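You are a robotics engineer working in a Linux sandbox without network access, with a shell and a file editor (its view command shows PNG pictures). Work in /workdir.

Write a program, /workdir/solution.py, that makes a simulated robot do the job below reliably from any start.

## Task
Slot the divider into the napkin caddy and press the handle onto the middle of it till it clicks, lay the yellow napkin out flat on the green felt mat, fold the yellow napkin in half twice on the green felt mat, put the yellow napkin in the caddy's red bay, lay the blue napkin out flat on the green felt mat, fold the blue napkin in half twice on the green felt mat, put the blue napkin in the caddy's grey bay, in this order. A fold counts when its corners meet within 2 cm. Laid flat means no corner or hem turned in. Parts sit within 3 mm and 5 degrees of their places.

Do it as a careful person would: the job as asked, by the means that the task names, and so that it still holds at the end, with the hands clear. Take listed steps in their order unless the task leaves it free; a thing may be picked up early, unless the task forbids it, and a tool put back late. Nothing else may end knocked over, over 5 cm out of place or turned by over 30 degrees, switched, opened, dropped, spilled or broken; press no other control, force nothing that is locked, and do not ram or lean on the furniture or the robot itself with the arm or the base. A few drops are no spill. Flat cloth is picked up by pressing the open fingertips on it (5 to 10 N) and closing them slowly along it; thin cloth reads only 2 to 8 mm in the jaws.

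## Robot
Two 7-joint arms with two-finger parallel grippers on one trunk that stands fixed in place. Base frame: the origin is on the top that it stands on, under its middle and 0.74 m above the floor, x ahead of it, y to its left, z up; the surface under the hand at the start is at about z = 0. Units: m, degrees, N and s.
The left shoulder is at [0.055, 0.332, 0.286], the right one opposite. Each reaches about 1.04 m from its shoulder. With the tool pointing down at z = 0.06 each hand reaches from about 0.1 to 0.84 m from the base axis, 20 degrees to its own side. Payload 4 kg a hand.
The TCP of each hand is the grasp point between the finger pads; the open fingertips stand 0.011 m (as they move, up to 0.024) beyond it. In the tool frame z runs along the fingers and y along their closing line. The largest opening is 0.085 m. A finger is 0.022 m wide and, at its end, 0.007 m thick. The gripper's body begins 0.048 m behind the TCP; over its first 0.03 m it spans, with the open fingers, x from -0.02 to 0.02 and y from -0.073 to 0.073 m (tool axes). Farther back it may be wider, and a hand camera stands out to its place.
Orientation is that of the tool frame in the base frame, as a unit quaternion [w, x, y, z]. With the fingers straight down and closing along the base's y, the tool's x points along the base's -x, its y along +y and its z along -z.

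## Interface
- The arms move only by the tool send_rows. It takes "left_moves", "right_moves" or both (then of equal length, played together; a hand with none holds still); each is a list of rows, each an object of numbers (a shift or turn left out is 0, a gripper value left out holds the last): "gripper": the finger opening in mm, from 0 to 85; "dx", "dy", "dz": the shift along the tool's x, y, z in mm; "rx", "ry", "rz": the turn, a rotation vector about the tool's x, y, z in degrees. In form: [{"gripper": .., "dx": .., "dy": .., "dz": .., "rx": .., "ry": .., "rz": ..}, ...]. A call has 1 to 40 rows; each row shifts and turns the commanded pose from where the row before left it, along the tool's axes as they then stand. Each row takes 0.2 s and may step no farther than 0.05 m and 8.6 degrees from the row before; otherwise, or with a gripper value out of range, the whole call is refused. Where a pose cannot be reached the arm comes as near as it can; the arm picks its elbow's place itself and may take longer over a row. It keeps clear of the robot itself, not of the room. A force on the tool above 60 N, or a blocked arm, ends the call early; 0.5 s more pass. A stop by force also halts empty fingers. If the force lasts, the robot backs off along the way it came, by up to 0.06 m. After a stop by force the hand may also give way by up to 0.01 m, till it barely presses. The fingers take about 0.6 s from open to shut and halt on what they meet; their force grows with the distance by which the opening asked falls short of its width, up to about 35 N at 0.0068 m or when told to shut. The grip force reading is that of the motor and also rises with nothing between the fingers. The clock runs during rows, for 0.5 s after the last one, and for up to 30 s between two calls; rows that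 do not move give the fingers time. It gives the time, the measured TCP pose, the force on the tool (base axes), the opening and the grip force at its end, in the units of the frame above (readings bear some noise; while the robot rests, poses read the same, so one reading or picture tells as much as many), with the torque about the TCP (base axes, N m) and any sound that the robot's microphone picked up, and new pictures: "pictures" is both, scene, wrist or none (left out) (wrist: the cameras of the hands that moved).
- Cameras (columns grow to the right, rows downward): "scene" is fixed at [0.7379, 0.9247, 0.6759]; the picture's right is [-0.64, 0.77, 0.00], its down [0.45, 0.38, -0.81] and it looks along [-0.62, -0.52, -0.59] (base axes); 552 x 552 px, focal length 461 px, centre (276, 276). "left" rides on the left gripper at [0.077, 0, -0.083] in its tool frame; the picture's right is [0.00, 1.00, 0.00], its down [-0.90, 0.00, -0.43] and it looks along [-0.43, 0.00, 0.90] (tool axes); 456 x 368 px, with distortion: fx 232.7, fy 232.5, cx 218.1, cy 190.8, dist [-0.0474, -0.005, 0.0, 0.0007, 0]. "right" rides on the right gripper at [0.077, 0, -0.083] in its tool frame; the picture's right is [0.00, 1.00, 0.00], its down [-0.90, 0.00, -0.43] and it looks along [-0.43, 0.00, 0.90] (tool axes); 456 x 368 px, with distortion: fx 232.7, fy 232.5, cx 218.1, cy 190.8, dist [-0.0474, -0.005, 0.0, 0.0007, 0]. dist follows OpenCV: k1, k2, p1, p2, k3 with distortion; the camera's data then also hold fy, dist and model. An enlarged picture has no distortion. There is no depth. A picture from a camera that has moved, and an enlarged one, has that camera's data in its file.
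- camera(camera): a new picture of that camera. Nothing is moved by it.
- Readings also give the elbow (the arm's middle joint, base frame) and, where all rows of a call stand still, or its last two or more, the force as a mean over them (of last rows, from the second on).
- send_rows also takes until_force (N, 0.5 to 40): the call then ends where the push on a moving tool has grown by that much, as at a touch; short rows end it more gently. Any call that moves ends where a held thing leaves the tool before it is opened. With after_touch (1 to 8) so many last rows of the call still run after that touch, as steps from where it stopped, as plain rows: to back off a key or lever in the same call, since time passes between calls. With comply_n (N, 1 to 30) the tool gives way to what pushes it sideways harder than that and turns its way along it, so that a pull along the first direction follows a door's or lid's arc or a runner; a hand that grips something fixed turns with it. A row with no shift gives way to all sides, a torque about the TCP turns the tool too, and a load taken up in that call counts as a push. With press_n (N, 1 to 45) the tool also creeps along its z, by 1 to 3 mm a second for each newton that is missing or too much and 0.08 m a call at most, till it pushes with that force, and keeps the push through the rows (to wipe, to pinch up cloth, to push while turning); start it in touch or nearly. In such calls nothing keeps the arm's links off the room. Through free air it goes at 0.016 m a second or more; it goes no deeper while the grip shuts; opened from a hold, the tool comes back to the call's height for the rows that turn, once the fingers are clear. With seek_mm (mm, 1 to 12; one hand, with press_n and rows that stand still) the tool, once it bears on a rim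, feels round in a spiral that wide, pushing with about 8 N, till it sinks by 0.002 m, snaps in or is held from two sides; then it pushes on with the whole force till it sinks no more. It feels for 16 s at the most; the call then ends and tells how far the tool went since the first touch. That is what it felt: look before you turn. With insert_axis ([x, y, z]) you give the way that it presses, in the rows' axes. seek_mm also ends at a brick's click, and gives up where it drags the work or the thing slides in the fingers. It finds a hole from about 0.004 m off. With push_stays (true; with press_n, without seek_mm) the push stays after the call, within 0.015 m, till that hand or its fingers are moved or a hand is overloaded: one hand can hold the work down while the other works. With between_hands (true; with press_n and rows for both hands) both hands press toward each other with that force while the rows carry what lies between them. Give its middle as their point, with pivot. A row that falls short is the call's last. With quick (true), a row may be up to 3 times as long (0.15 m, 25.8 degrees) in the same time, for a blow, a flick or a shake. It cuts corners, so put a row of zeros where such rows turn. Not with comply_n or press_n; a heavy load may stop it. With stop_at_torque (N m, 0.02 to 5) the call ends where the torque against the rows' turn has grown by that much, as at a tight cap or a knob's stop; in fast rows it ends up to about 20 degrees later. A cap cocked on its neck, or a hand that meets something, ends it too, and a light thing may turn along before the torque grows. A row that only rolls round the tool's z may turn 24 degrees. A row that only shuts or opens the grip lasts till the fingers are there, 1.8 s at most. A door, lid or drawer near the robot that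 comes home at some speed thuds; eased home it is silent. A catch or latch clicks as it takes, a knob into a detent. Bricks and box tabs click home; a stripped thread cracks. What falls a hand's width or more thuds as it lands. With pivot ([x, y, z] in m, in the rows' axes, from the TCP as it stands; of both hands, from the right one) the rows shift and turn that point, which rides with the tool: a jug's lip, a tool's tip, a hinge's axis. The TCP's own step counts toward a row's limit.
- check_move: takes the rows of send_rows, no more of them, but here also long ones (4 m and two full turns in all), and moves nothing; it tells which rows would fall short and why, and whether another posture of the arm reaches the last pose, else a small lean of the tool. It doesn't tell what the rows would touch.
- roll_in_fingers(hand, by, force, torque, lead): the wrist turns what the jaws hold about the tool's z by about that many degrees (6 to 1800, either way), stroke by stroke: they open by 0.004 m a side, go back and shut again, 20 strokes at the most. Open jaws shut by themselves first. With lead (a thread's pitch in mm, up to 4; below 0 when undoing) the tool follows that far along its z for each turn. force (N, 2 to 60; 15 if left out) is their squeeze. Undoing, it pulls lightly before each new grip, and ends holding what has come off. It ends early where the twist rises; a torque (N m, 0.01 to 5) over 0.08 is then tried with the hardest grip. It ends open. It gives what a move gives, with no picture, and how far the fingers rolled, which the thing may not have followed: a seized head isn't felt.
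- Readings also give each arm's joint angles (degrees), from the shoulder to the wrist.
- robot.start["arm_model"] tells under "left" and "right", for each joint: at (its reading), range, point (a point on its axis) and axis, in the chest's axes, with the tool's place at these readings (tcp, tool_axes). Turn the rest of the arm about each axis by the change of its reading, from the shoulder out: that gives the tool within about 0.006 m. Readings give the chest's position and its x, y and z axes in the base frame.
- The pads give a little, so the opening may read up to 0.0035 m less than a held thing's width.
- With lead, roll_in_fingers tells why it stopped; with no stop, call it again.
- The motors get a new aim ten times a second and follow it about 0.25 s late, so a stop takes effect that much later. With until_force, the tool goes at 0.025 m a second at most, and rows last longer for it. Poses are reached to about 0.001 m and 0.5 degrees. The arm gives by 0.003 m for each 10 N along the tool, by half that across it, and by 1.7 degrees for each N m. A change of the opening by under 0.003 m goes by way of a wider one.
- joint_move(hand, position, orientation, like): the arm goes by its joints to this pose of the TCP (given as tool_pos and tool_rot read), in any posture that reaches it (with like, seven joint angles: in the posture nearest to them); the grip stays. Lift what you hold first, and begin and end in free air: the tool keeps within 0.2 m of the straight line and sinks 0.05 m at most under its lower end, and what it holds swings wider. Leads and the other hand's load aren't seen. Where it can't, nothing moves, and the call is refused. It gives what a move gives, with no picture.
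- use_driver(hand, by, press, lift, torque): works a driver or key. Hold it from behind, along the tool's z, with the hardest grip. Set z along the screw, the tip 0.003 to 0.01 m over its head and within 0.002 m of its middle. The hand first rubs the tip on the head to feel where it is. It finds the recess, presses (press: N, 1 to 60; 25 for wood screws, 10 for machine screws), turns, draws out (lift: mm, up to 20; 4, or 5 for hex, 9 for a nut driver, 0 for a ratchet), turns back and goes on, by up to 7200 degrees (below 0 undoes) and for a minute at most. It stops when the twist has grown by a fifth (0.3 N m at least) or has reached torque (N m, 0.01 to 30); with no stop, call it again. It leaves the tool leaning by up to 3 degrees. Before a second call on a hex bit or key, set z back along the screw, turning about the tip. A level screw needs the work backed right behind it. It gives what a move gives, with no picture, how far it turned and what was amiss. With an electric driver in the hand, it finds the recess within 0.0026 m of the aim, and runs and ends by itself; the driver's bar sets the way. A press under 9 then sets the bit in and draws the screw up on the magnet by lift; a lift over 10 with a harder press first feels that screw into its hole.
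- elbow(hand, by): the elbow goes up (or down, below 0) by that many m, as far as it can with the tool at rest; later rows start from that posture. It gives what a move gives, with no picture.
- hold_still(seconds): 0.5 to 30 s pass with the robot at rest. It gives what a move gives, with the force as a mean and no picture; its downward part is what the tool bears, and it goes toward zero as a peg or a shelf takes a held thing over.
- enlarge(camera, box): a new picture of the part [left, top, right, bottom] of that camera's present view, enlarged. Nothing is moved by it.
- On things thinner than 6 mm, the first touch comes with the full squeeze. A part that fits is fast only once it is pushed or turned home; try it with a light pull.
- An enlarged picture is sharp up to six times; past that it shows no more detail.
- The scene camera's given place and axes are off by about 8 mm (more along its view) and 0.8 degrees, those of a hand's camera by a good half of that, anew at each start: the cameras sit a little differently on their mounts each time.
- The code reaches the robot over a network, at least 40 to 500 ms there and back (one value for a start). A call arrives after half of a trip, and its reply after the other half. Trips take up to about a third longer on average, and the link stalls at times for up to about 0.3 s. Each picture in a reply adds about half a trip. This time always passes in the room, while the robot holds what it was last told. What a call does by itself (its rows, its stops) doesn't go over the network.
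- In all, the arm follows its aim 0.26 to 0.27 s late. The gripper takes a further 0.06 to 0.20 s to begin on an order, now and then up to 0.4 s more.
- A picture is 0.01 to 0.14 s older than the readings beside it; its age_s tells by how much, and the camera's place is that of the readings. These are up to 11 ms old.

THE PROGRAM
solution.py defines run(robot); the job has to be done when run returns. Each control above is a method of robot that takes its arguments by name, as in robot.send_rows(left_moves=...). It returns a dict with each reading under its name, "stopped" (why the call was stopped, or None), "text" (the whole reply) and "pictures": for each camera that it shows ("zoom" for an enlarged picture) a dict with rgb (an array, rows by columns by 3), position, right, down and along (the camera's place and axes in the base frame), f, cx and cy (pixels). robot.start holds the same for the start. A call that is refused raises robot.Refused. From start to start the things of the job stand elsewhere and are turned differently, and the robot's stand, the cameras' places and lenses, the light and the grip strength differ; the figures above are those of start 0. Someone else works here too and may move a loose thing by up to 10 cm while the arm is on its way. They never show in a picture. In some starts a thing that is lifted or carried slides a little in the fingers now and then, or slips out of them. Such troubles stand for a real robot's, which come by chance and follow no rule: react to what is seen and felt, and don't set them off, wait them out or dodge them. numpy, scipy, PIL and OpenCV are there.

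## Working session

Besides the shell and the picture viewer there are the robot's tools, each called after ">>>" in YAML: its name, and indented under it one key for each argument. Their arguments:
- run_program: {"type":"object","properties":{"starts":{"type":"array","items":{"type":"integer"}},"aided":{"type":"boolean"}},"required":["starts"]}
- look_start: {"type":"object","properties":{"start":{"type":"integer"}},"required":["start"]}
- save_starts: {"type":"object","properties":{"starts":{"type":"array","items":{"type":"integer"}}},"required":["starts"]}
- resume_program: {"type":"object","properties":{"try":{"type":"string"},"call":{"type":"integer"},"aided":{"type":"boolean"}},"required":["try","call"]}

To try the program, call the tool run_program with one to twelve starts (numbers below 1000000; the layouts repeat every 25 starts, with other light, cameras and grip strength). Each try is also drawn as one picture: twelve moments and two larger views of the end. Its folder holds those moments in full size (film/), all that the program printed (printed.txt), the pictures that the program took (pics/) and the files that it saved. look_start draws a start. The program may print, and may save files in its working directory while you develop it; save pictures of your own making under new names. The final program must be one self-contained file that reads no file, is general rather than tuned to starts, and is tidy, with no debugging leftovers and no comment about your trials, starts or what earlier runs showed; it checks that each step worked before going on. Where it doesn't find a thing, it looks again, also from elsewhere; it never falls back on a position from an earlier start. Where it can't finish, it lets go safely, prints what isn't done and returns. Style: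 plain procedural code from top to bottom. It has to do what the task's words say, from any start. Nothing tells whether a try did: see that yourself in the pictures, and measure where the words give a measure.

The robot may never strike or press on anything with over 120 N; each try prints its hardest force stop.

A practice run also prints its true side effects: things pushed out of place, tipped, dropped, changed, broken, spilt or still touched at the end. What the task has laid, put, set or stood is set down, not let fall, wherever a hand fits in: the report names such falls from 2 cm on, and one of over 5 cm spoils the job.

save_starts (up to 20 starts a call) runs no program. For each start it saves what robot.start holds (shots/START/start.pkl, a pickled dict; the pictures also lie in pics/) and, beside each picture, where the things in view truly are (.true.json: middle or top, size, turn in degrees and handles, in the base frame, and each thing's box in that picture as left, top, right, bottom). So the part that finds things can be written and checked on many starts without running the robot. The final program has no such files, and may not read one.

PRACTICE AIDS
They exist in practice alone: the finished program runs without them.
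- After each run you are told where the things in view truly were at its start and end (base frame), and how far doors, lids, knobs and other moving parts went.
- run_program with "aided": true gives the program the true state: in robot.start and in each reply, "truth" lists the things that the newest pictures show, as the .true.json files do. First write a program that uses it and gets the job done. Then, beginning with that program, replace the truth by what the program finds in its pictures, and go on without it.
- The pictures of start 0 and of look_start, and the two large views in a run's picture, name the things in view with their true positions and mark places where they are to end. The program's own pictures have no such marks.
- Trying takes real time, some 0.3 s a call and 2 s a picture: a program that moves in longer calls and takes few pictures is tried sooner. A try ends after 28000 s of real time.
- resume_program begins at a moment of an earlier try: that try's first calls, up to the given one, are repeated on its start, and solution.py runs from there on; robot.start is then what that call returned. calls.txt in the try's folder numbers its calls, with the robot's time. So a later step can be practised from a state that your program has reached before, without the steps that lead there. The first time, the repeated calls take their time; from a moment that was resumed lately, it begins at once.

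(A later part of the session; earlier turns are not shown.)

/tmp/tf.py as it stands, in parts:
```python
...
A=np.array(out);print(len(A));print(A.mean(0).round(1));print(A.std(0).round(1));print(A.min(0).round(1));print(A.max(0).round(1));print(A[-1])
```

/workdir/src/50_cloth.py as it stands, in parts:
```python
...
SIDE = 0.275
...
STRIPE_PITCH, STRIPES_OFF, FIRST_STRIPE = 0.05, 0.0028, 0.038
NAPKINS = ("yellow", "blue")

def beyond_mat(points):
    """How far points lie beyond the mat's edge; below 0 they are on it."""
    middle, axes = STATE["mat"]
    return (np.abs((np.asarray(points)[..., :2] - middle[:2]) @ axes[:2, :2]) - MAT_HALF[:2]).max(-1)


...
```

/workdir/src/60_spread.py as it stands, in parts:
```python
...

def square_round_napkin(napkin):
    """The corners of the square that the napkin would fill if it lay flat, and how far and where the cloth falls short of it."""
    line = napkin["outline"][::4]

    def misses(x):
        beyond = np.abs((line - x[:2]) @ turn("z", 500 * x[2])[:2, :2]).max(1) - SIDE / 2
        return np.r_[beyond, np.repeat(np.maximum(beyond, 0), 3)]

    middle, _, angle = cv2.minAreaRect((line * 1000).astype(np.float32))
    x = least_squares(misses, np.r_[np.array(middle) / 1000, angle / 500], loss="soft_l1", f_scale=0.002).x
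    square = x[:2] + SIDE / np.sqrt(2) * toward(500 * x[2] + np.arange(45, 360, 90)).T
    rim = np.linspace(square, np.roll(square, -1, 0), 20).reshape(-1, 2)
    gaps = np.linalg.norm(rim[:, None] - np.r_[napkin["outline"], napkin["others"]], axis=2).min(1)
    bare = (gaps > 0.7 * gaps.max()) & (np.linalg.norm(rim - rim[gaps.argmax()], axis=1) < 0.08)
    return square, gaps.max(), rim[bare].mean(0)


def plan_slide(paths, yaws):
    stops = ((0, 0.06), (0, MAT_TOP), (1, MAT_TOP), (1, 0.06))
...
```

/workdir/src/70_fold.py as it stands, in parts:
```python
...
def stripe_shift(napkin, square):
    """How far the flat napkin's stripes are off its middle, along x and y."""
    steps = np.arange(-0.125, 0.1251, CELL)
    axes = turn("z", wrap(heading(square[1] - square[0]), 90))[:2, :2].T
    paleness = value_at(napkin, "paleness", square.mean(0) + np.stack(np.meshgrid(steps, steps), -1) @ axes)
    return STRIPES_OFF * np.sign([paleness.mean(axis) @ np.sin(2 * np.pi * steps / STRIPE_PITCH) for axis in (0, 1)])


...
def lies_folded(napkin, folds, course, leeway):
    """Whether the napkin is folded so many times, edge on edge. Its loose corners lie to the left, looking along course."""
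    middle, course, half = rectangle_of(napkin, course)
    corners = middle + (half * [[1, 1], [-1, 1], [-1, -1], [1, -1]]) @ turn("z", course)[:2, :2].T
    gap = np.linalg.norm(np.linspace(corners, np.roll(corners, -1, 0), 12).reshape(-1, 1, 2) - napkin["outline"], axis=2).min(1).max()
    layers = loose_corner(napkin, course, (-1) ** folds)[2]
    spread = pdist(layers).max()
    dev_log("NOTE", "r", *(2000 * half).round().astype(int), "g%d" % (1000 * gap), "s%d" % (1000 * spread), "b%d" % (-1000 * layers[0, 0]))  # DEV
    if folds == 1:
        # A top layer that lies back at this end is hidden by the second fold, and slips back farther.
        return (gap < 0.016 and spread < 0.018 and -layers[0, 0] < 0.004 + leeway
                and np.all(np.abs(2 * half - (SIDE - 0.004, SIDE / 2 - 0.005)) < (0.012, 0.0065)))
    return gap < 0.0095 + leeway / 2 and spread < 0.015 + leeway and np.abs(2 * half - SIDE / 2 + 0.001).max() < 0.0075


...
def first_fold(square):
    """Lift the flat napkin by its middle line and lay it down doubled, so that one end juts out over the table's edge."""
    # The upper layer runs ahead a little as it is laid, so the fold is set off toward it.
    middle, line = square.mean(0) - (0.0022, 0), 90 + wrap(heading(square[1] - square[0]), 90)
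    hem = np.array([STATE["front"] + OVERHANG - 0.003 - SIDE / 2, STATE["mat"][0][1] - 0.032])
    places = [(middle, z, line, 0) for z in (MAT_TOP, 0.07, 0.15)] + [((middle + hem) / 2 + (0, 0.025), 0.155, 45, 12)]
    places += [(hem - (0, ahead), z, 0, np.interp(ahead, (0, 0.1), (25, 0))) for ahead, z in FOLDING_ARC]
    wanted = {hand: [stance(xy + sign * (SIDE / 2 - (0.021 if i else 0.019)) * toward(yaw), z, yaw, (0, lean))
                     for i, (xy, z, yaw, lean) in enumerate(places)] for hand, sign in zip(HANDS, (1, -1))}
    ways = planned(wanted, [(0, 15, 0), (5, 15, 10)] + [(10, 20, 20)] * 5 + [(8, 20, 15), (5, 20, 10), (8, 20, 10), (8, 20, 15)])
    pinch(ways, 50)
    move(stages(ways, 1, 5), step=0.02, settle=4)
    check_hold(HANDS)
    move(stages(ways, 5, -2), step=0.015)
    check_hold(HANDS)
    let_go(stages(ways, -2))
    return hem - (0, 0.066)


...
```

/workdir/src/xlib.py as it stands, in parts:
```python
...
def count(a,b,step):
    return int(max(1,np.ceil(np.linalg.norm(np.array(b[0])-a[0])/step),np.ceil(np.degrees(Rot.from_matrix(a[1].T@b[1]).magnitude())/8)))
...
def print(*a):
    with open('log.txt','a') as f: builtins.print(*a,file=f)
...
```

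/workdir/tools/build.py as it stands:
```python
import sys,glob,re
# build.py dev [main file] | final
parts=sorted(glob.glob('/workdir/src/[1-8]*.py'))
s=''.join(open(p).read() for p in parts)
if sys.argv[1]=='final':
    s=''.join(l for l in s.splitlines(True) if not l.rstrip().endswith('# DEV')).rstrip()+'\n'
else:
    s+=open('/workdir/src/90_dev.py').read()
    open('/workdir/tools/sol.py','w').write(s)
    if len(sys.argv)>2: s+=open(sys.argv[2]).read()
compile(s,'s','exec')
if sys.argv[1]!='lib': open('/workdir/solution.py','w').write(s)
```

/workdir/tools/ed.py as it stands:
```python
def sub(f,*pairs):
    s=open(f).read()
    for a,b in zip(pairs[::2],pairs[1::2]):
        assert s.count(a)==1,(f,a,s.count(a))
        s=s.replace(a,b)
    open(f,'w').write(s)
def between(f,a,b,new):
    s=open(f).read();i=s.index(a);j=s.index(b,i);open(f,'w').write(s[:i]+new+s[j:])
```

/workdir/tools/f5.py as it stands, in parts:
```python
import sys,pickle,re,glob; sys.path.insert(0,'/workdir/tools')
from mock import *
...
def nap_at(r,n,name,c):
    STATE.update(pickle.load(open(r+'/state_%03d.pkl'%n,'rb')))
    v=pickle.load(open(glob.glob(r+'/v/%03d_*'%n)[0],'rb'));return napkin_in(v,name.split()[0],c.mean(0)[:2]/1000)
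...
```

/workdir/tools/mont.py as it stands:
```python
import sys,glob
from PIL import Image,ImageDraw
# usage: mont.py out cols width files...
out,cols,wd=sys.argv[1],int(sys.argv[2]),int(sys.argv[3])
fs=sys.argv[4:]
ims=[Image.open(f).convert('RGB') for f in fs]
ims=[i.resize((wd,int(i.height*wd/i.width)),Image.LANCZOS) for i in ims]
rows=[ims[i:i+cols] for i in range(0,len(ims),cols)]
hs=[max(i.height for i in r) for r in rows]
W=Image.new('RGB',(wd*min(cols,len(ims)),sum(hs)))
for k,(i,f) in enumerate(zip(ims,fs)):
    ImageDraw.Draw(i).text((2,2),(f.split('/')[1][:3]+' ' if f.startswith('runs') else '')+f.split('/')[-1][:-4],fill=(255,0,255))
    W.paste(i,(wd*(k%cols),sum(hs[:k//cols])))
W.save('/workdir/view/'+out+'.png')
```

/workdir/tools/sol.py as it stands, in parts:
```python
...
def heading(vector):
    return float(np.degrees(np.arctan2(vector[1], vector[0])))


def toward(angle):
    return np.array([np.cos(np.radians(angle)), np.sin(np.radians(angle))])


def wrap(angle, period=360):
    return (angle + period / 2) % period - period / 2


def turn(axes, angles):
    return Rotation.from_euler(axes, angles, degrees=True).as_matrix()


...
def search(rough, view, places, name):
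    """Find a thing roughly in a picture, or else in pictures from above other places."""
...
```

```bash
cd /workdir && cat > /tmp/w2.py <<'E'
import re,glob,numpy as np
for r in sorted(glob.glob('/workdir/runs/095*')):
    L=open(r+'/log.txt').read().split('\n');C=open(r+'/calls.log').read().split('\n')
    for i,l in enumerate(L):
        if 'NOTE U' in l:
            n=int(l[1:].split()[0]);nx=next((x for x in L[i:] if '] share' in x),'')
            cs=[c for c in C[n:n+16] if 'send' not in c and ('shut' in c or 'spread_by_pair>move' in c or 'trail>move' in c)]
            print(r[-4:],n,nx.split('share')[-1][:6],[re.findall(r' w([\d.]+)',c) for c in cs][:4])
print()
for r in sorted(glob.glob('/workdir/runs/095*')):
    L=open(r+'/log.txt').read().split('\n');out='';
    for l in L:
        m=re.match(r'\[(\d+) \d+s\] TRUTH  (\w+) napkin (\[\[.*?\]\])',l)
        if m: c=np.array(eval(m.group(3)))*1000
        m=re.search(r'^\[(\d+).*share ([\d.]+) gap ([\d.]+)',l)
        if m and float(m.group(2))>0.8:
            k=np.argsort(-c[:,1]);A,B=(sorted(p,key=lambda k:c[k,0]) for p in (k[:2],k[2:]));o=[A[0],A[1],B[1],B[0]]
            out+=' |%s g%d x%d %s'%(m.group(1),1000*float(m.group(3)),c[:,0].mean()/10,','.join('%d'%z for z in c[o,2]))
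        elif m or 'NOTE F1' in l:
            if out and out.count('|')>4: print(r[-4:],out)
            out=''
E
python3 /tmp/w2.py; python3 tools/mont.py a 7 250 $(ls runs/095_start1200/d/*{slide,stroke,flat}.png 2>/dev/null| sort | head -7) $(ls runs/095_start1209/d/*{slide,stroke,flat}.png 2>/dev/null| sort | tail -8 | head -7) $(ls runs/095_start1212/d/*{slide,stroke,flat}.png 2>/dev/null| sort | tail -8 | head -7) $(ls runs/095_start1216/d/*{slide,stroke,flat}.png 2>/dev/null| sort | sed -n '5,11p')
```

```text
1201 393  0.250 []
1202 263  0.550 [['2.2', '2.1']]
1205 199  0.845 [['3.8'], ['3.8'], ['3.0', '1.8'], ['2.8', '1.8']]
1205 255  0.356 []
1208 366  0.394 []
1209 432  0.408 []
1210 180  0.355 [['2.0', '2.0'], ['2.0', '2.0'], ['2.0', '2.0']]
1210 414  0.491 []
1214 159  0.405 [['1.8'], ['3.2', '1.8'], ['3.2', '1.8'], ['2.0']]
1219 187  0.859 [['3.1', '4.2'], ['3.0', '10.7'], ['3.0', '10.7'], ['3.0', '10.7']]
1219 337  0.853 []
1219 380  0.431 []
1221 254  0.862 []
1221 295  0.472 []

1200  |267 g19 x34 21,-2,19,9 |275 g13 x26 17,4,17,4 |284 g17 x33 16,1,10,5 |293 g12 x32 18,1,11,4 |301 g9 x26 20,4,13,4 |309 g11 x33 19,1,10,4 |317 g9 x26 19,4,13,4
1208  |307 g12 x26 4,4,4,10 |315 g11 x33 4,1,1,11 |323 g8 x26 4,4,4,11 |331 g11 x33 4,1,1,12 |339 g7 x26 4,4,4,10
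1208  |432 g24 x34 4,12,-4,4 |440 g12 x26 4,10,4,4 |448 g9 x33 4,6,1,4 |457 g10 x32 4,6,1,4 |465 g7 x26 4,9,4,4
1209  |143 g41 x28 4,6,3,1 |152 g9 x24 4,8,2,3 |160 g9 x28 4,3,0,4 |169 g12 x27 4,3,1,3 |177 g6 x24 4,6,3,4
1209  |349 g15 x29 4,0,-4,12 |357 g10 x25 4,5,3,10 |365 g10 x28 4,5,1,10 |373 g8 x25 4,7,3,9 |382 g11 x28 4,4,1,9 |390 g9 x25 4,7,1,9 |398 g9 x28 4,5,1,9 |406 g6 x25 4,7,3,9
1210  |127 g23 x29 14,19,1,13 |135 g14 x25 12,15,3,12 |144 g44 x29 13,10,-45,12 |152 g3 x25 13,12,1,13 |160 g5 x28 11,9,0,13 |168 g4 x25 11,12,3,13
1212  |291 g23 x29 4,1,4,1 |299 g13 x25 4,3,4,4 |307 g15 x29 4,1,1,4 |316 g21 x24 4,4,2,5 |324 g19 x28 4,0,1,6 |332 g9 x24 4,3,3,4 |345 g11 x24 28,10,14,21 |353 g18 x29 27,7,10,21 |361 g3 x25 8,8,14,5
1216  |127 g26 x29 11,29,1,4 |135 g10 x24 8,16,4,4 |143 g12 x28 8,3,1,4 |152 g13 x27 7,3,1,4 |160 g8 x24 4,9,4,4
1216  |298 g22 x30 4,-4,-2,27 |306 g17 x25 4,4,5,11 |314 g21 x29 4,1,1,11 |325 g17 x27 4,1,1,25 |333 g12 x25 4,3,3,16
1219  |134 g37 x30 4,-1,1,3 |142 g13 x25 4,4,3,4 |150 g10 x28 4,1,1,4 |158 g8 x25 4,4,3,4 |167 g9 x28 4,1,1,4 |175 g7 x24 4,6,3,4
1219  |292 g26 x28 6,1,10,4 |300 g8 x24 6,3,11,4 |308 g9 x28 5,1,2,4 |317 g11 x27 4,1,4,4 |325 g7 x24 4,3,5,4
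1219  |431 g21 x25 11,4,3,2 |439 g22 x29 4,1,1,4 |447 g10 x24 4,4,3,4 |456 g9 x28 4,1,1,4 |465 g20 x25 4,4,1,4 |473 g10 x28 4,1,1,4 |481 g6 x24 4,4,3,4
1221  |345 g19 x34 4,-6,2,23 |353 g8 x26 4,4,4,18 |361 g10 x33 4,1,1,13 |370 g13 x34 4,1,1,16 |378 g5 x26 4,4,4,16
```

View /workdir/view/a.png

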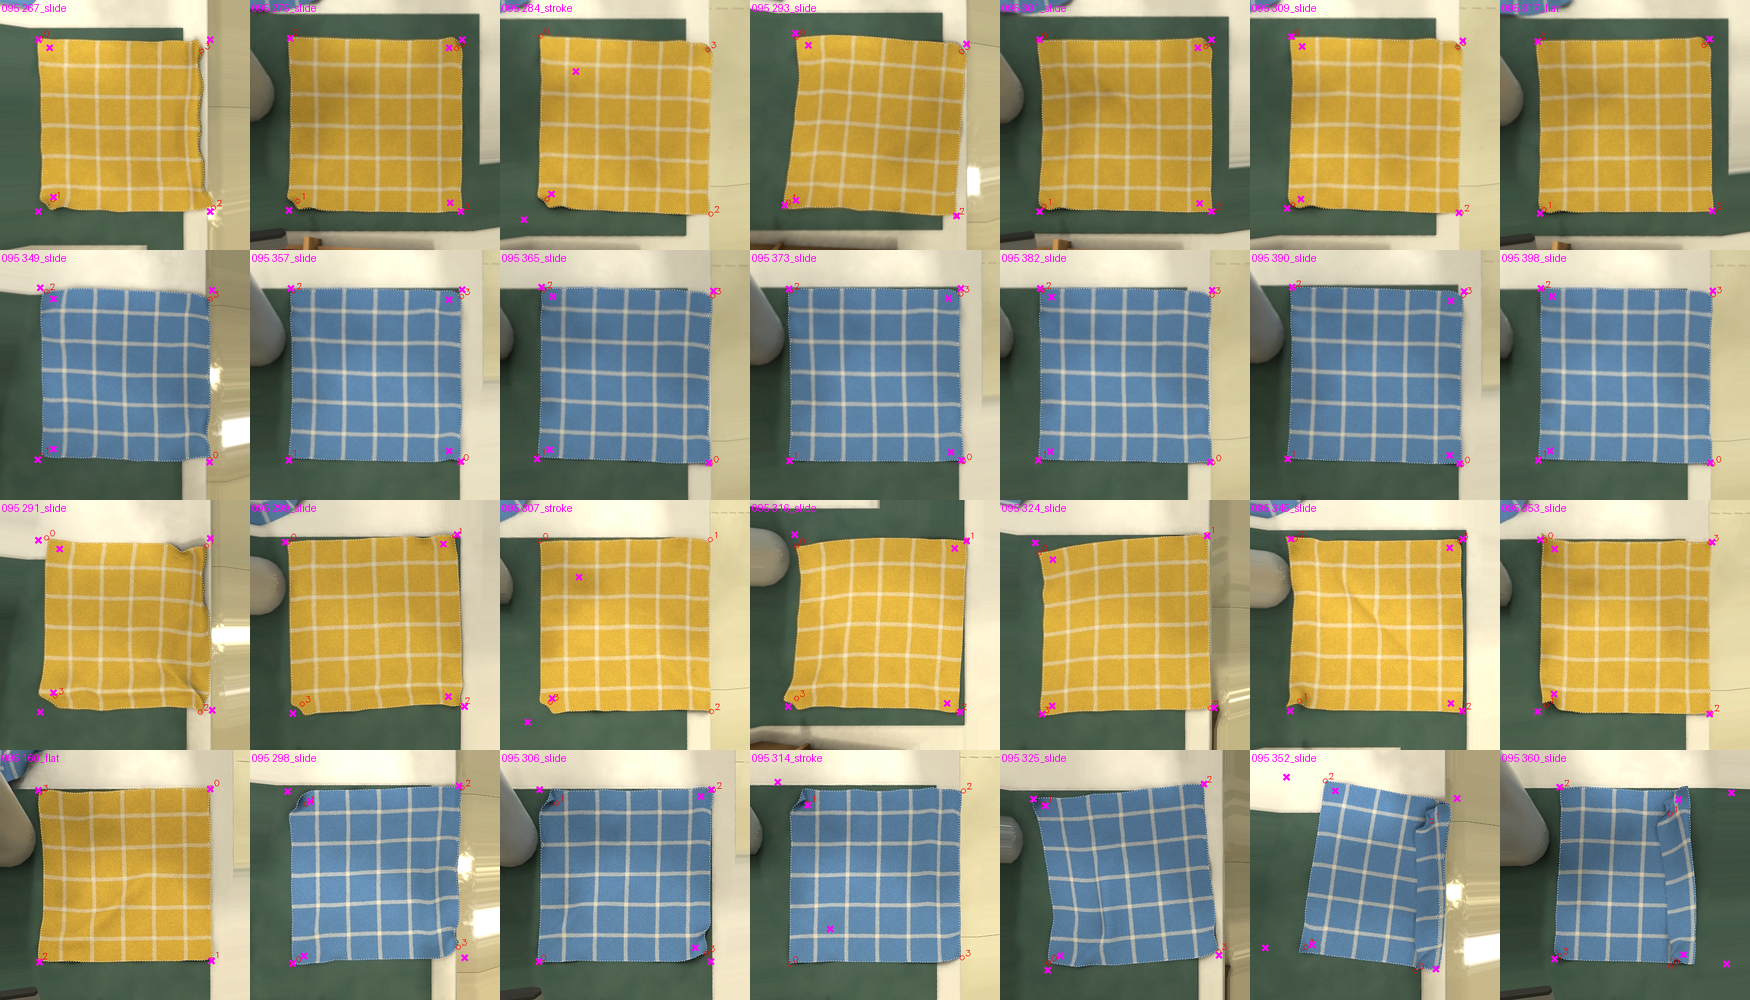

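```bash
cd /workdir && cat > /tmp/e1.py <<'E'
import sys; sys.path.insert(0,'/workdir/tools')
from ed import *
f='/workdir/src/60_spread.py'
between(f,'def square_round_napkin','    rim = np.linspace','''def square_round_napkin(napkin):
    """The square, maybe a little skew, that the napkin would fill if it lay flat, and how far and where the cloth falls short of it.

    Its corners go anticlockwise from the one ahead on the left.
    """
    line = napkin["outline"][::4]

    def axes_of(x):
        return toward(500 * x[2:] + (0, 90)).T

    def misses(x):
        beyond = np.abs((line - x[:2]) @ np.linalg.inv(axes_of(x))).max(1) - SIDE / 2
        return np.r_[beyond, np.repeat(np.maximum(beyond, 0), 3), np.repeat(max(abs(x[2] - x[3]) - 0.006, 0), len(line))]

    middle, _, angle = cv2.minAreaRect((line * 1000).astype(np.float32))
    x = least_squares(misses, np.r_[np.array(middle) / 1000, [wrap(angle, 90) / 500] * 2], loss="soft_l1", f_scale=0.002).x
    square = x[:2] + SIDE / 2 * CORNERS @ axes_of(x)
''')
sub('/workdir/src/50_cloth.py','NAPKINS = (','CORNERS = np.array([[1, 1], [-1, 1], [-1, -1], [1, -1]])\nNAPKINS = (')
sub('/workdir/src/70_fold.py','(half * [[1, 1], [-1, 1], [-1, -1], [1, -1]])','(half * CORNERS)',
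'turn("z", wrap(heading(square[1] - square[0]), 90))','turn("z", heading(square[0] - square[2]) - 45)',
'90 + wrap(heading(square[1] - square[0]), 90)','heading(square[0] - square[3])')
E
grep -n "CORNERS" src/*.py; python3 /tmp/e1.py && python3 tools/build.py lib; cat > /tmp/w3.py <<'E'
import sys; sys.path.insert(0,'/workdir/tools')
from f5 import *
out=[]
for r in sorted(glob.glob('/workdir/runs/095*')):
    for l in open(r+'/log.txt'):
        m=re.match(r'\[(\d+) \d+s\] TRUTH  (\w+ napkin) (\[\[.*?\]\]) ([\d.]+)',l)
        if m: c=np.array(eval(m.group(3)))*1000;name=m.group(2);lo=float(m.group(4))
        m=re.search(r'^\[(\d+).*share ([\d.]+) gap ([\d.]+) off ([-\d.]+)',l)
        if m and float(m.group(3))<0.018 and float(m.group(4))<0.02:
            nap=nap_at(r,int(m.group(1)),name,c);sq,g,_=square_round_napkin(nap)
            d=np.linalg.norm(sq[:,None]*1000-c[:,:2],axis=2).min(1).max()
            out.append((g,'%.0f>%.1f(d%d z%d o%d %d)'%(1000*float(m.group(3)),1000*g,d,c[:,2].max(),1000*beyond_mat(sq).max(),100*lo)))
print(' '.join(o for _,o in sorted(out)))
T={}
for r in glob.glob('/workdir/runs/0[789]*'):
    try: L=open(r+'/log.txt').read()
    except: continue
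    if 'RESUMED' in L or '094_' in r: continue
    s=[float(x) for x in re.findall(r'\] share ([\d.]+)',L)]
    if len(s)>3: T.setdefault(int(r.split('start')[-1])%25,[]).append(next((i for i,x in enumerate(s) if x>0.85),12))
print(sorted(T.items(),key=lambda t:np.mean(t[1])))
E
python3 /tmp/w3.py; grep -n -A22 "^def look_down" src/*.py | cut -d- -f3-; grep -n -A16 "^def close_up" src/*.py | cut -d- -f3-
```

```text
4>3.2(d4 z13 o4 100) 3>3.3(d2 z14 o4 100) 5>3.7(d1 z4 o-27 100) 5>4.1(d3 z10 o0 100) 4>4.4(d5 z13 o12 100) 7>4.6(d3 z10 o-28 100) 4>4.8(d4 z15 o-29 100) 8>4.8(d3 z6 o2 99) 7>4.9(d4 z15 o-27 100) 6>5.0(d3 z10 o3 99) 7>5.0(d3 z4 o1 100) 7>5.1(d6 z9 o4 100) 6>5.3(d3 z8 o2 100) 8>5.4(d3 z4 o-30 100) 7>5.5(d4 z15 o4 100) 5>5.5(d5 z6 o0 99) 9>5.6(d4 z4 o3 99) 6>5.6(d3 z5 o0 99) 6>5.7(d5 z6 o1 100) 8>5.9(d4 z11 o-23 100) 8>6.0(d3 z4 o2 99) 7>6.2(d5 z4 o4 98) 6>6.3(d7 z16 o0 99) 9>6.3(d7 z9 o5 100) 9>6.3(d7 z18 o9 99) 5>6.5(d4 z18 o-27 100) 8>7.1(d4 z5 o3 99) 9>7.2(d4 z15 o4 99) 11>7.2(d4 z4 o-7 99) 7>7.2(d6 z6 o-17 99) 9>7.4(d6 z11 o15 98) 10>7.6(d7 z16 o10 98) 7>7.6(d3 z9 o-30 100) 9>7.7(d5 z9 o7 100) 8>7.8(d2 z14 o3 98) 9>7.8(d6 z13 o3 100) 13>7.9(d6 z10 o-21 99) 12>8.0(d7 z8 o-23 99) 9>8.1(d5 z9 o-29 99) 9>8.5(d3 z9 o2 99) 11>8.6(d5 z4 o2 100) 9>8.8(d14 z19 o-26 100) 10>8.9(d3 z4 o5 98) 9>9.0(d14 z20 o-27 100) 7>9.0(d4 z4 o9 100) 10>9.0(d8 z4 o1 100) 10>9.2(d9 z10 o4 98) 12>9.6(d19 z28 o-3 97) 10>9.7(d11 z13 o-27 100) 13>9.8(d7 z4 o6 97) 14>10.1(d20 z7 o-27 98) 12>10.3(d9 z10 o-28 100) 13>10.7(d25 z16 o5 97) 9>11.3(d11 z9 o-24 98) 15>11.5(d12 z15 o12 98) 9>12.1(d11 z8 o15 99) 14>12.5(d20 z17 o-28 99) 10>12.8(d11 z18 o11 96) 13>15.6(d24 z4 o7 98) 18>15.7(d33 z11 o1 98) 13>15.7(d26 z4 o-25 100)
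[(15, [3, 3, 3, 3]), (12, [3, 4, 4, 4, 3]), (8, [3, 3, 6, 3]), (4, [3, 3, 5, 4]), (20, [3, 4, 4, 4]), (13, [4, 3, 6, 3, 3]), (14, [4, 3, 4, 3, 6]), (19, [3, 5, 7, 4, 3, 4]), (17, [3, 8, 3, 4]), (9, [6, 4, 5, 4, 4]), (3, [3, 3, 6, 3, 8]), (16, [5, 3, 4, 9, 3]), (18, [6, 6, 5, 3]), (24, [3, 8, 4]), (2, [3, 9, 5, 4, 5]), (21, [3, 4, 12, 2]), (6, [3, 6, 7]), (7, [8, 4, 4]), (5, [6, 3, 3, 4, 12]), (22, [5, 7]), (23, [6, 6]), (10, [12, 3, 8, 6]), (0, [8, 12, 4, 6, 3, 13]), (1, [4, 10, 5, 9, 12, 9]), (11, [12, 13, 4, 4])]
src/30_survey.py:71:def look_down(hand, target, height, yaw=None):
    """A picture from above a point, with the other hand out of the way."""
    aside = REST[OTHER[hand]]
    travel({hand: viewpoint(hand, target, height, yaw, aside), OTHER[hand]: aside}, settle=4, grip=85)
    return snapshot(hand)


def search(rough, view, places, name):
    """Find a thing roughly in a picture, or else in pictures from above other places."""
    pose = rough(view)
    for place in places:
        if pose is None:
            pose = rough(look_down("left", place, 0.48))
    if pose is None:
        raise Setback(f"the {name} is not in sight")
    return pose


def note_caddy(pose):
    """Keep the caddy's pose, and the room that it and the parts fitted so far take up."""
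    STATE["caddy"] = pose
    STATE["obstacles"] = [(pose[0] + z * UP, pose[1], np.array(half)) for z, half in (
        (0, CADDY_HALF), (0.021, DIVIDER_HALF[[1, 0, 2]]), (0.055, HANDLE_HALF[[1, 0, 2]]))][:1 + STATE["fitted"]]
src/20_vision.py:115:def close_up(camera, points):
    """An enlarged picture of the part of a camera's view that holds these points."""
    lens = STATE["lens"][camera]
    if camera in HANDS:
        pos, rot = measured(camera)
        lens = dict(lens, given_pos=pos + rot @ CAMERA_AT, given_axes=CAMERA_AXES @ rot.T)
    lens["pos"], lens["axes"] = mounted(lens, STATE["mount"][camera])
    size = np.array(lens["rgb"].shape[1::-1])
    pixels = project(lens, np.reshape(points, (-1, 3)))
    low = np.clip(pixels.min(0), 0, size - 40)
    high = np.clip(pixels.max(0), low + 40, size)
    box = [int(v) for v in (*low, *high)]
    view = view_of(STATE["robot"].enlarge(camera=camera, box=box)["pictures"]["zoom"], camera)
    dev_view(view)  # DEV
    return view
```

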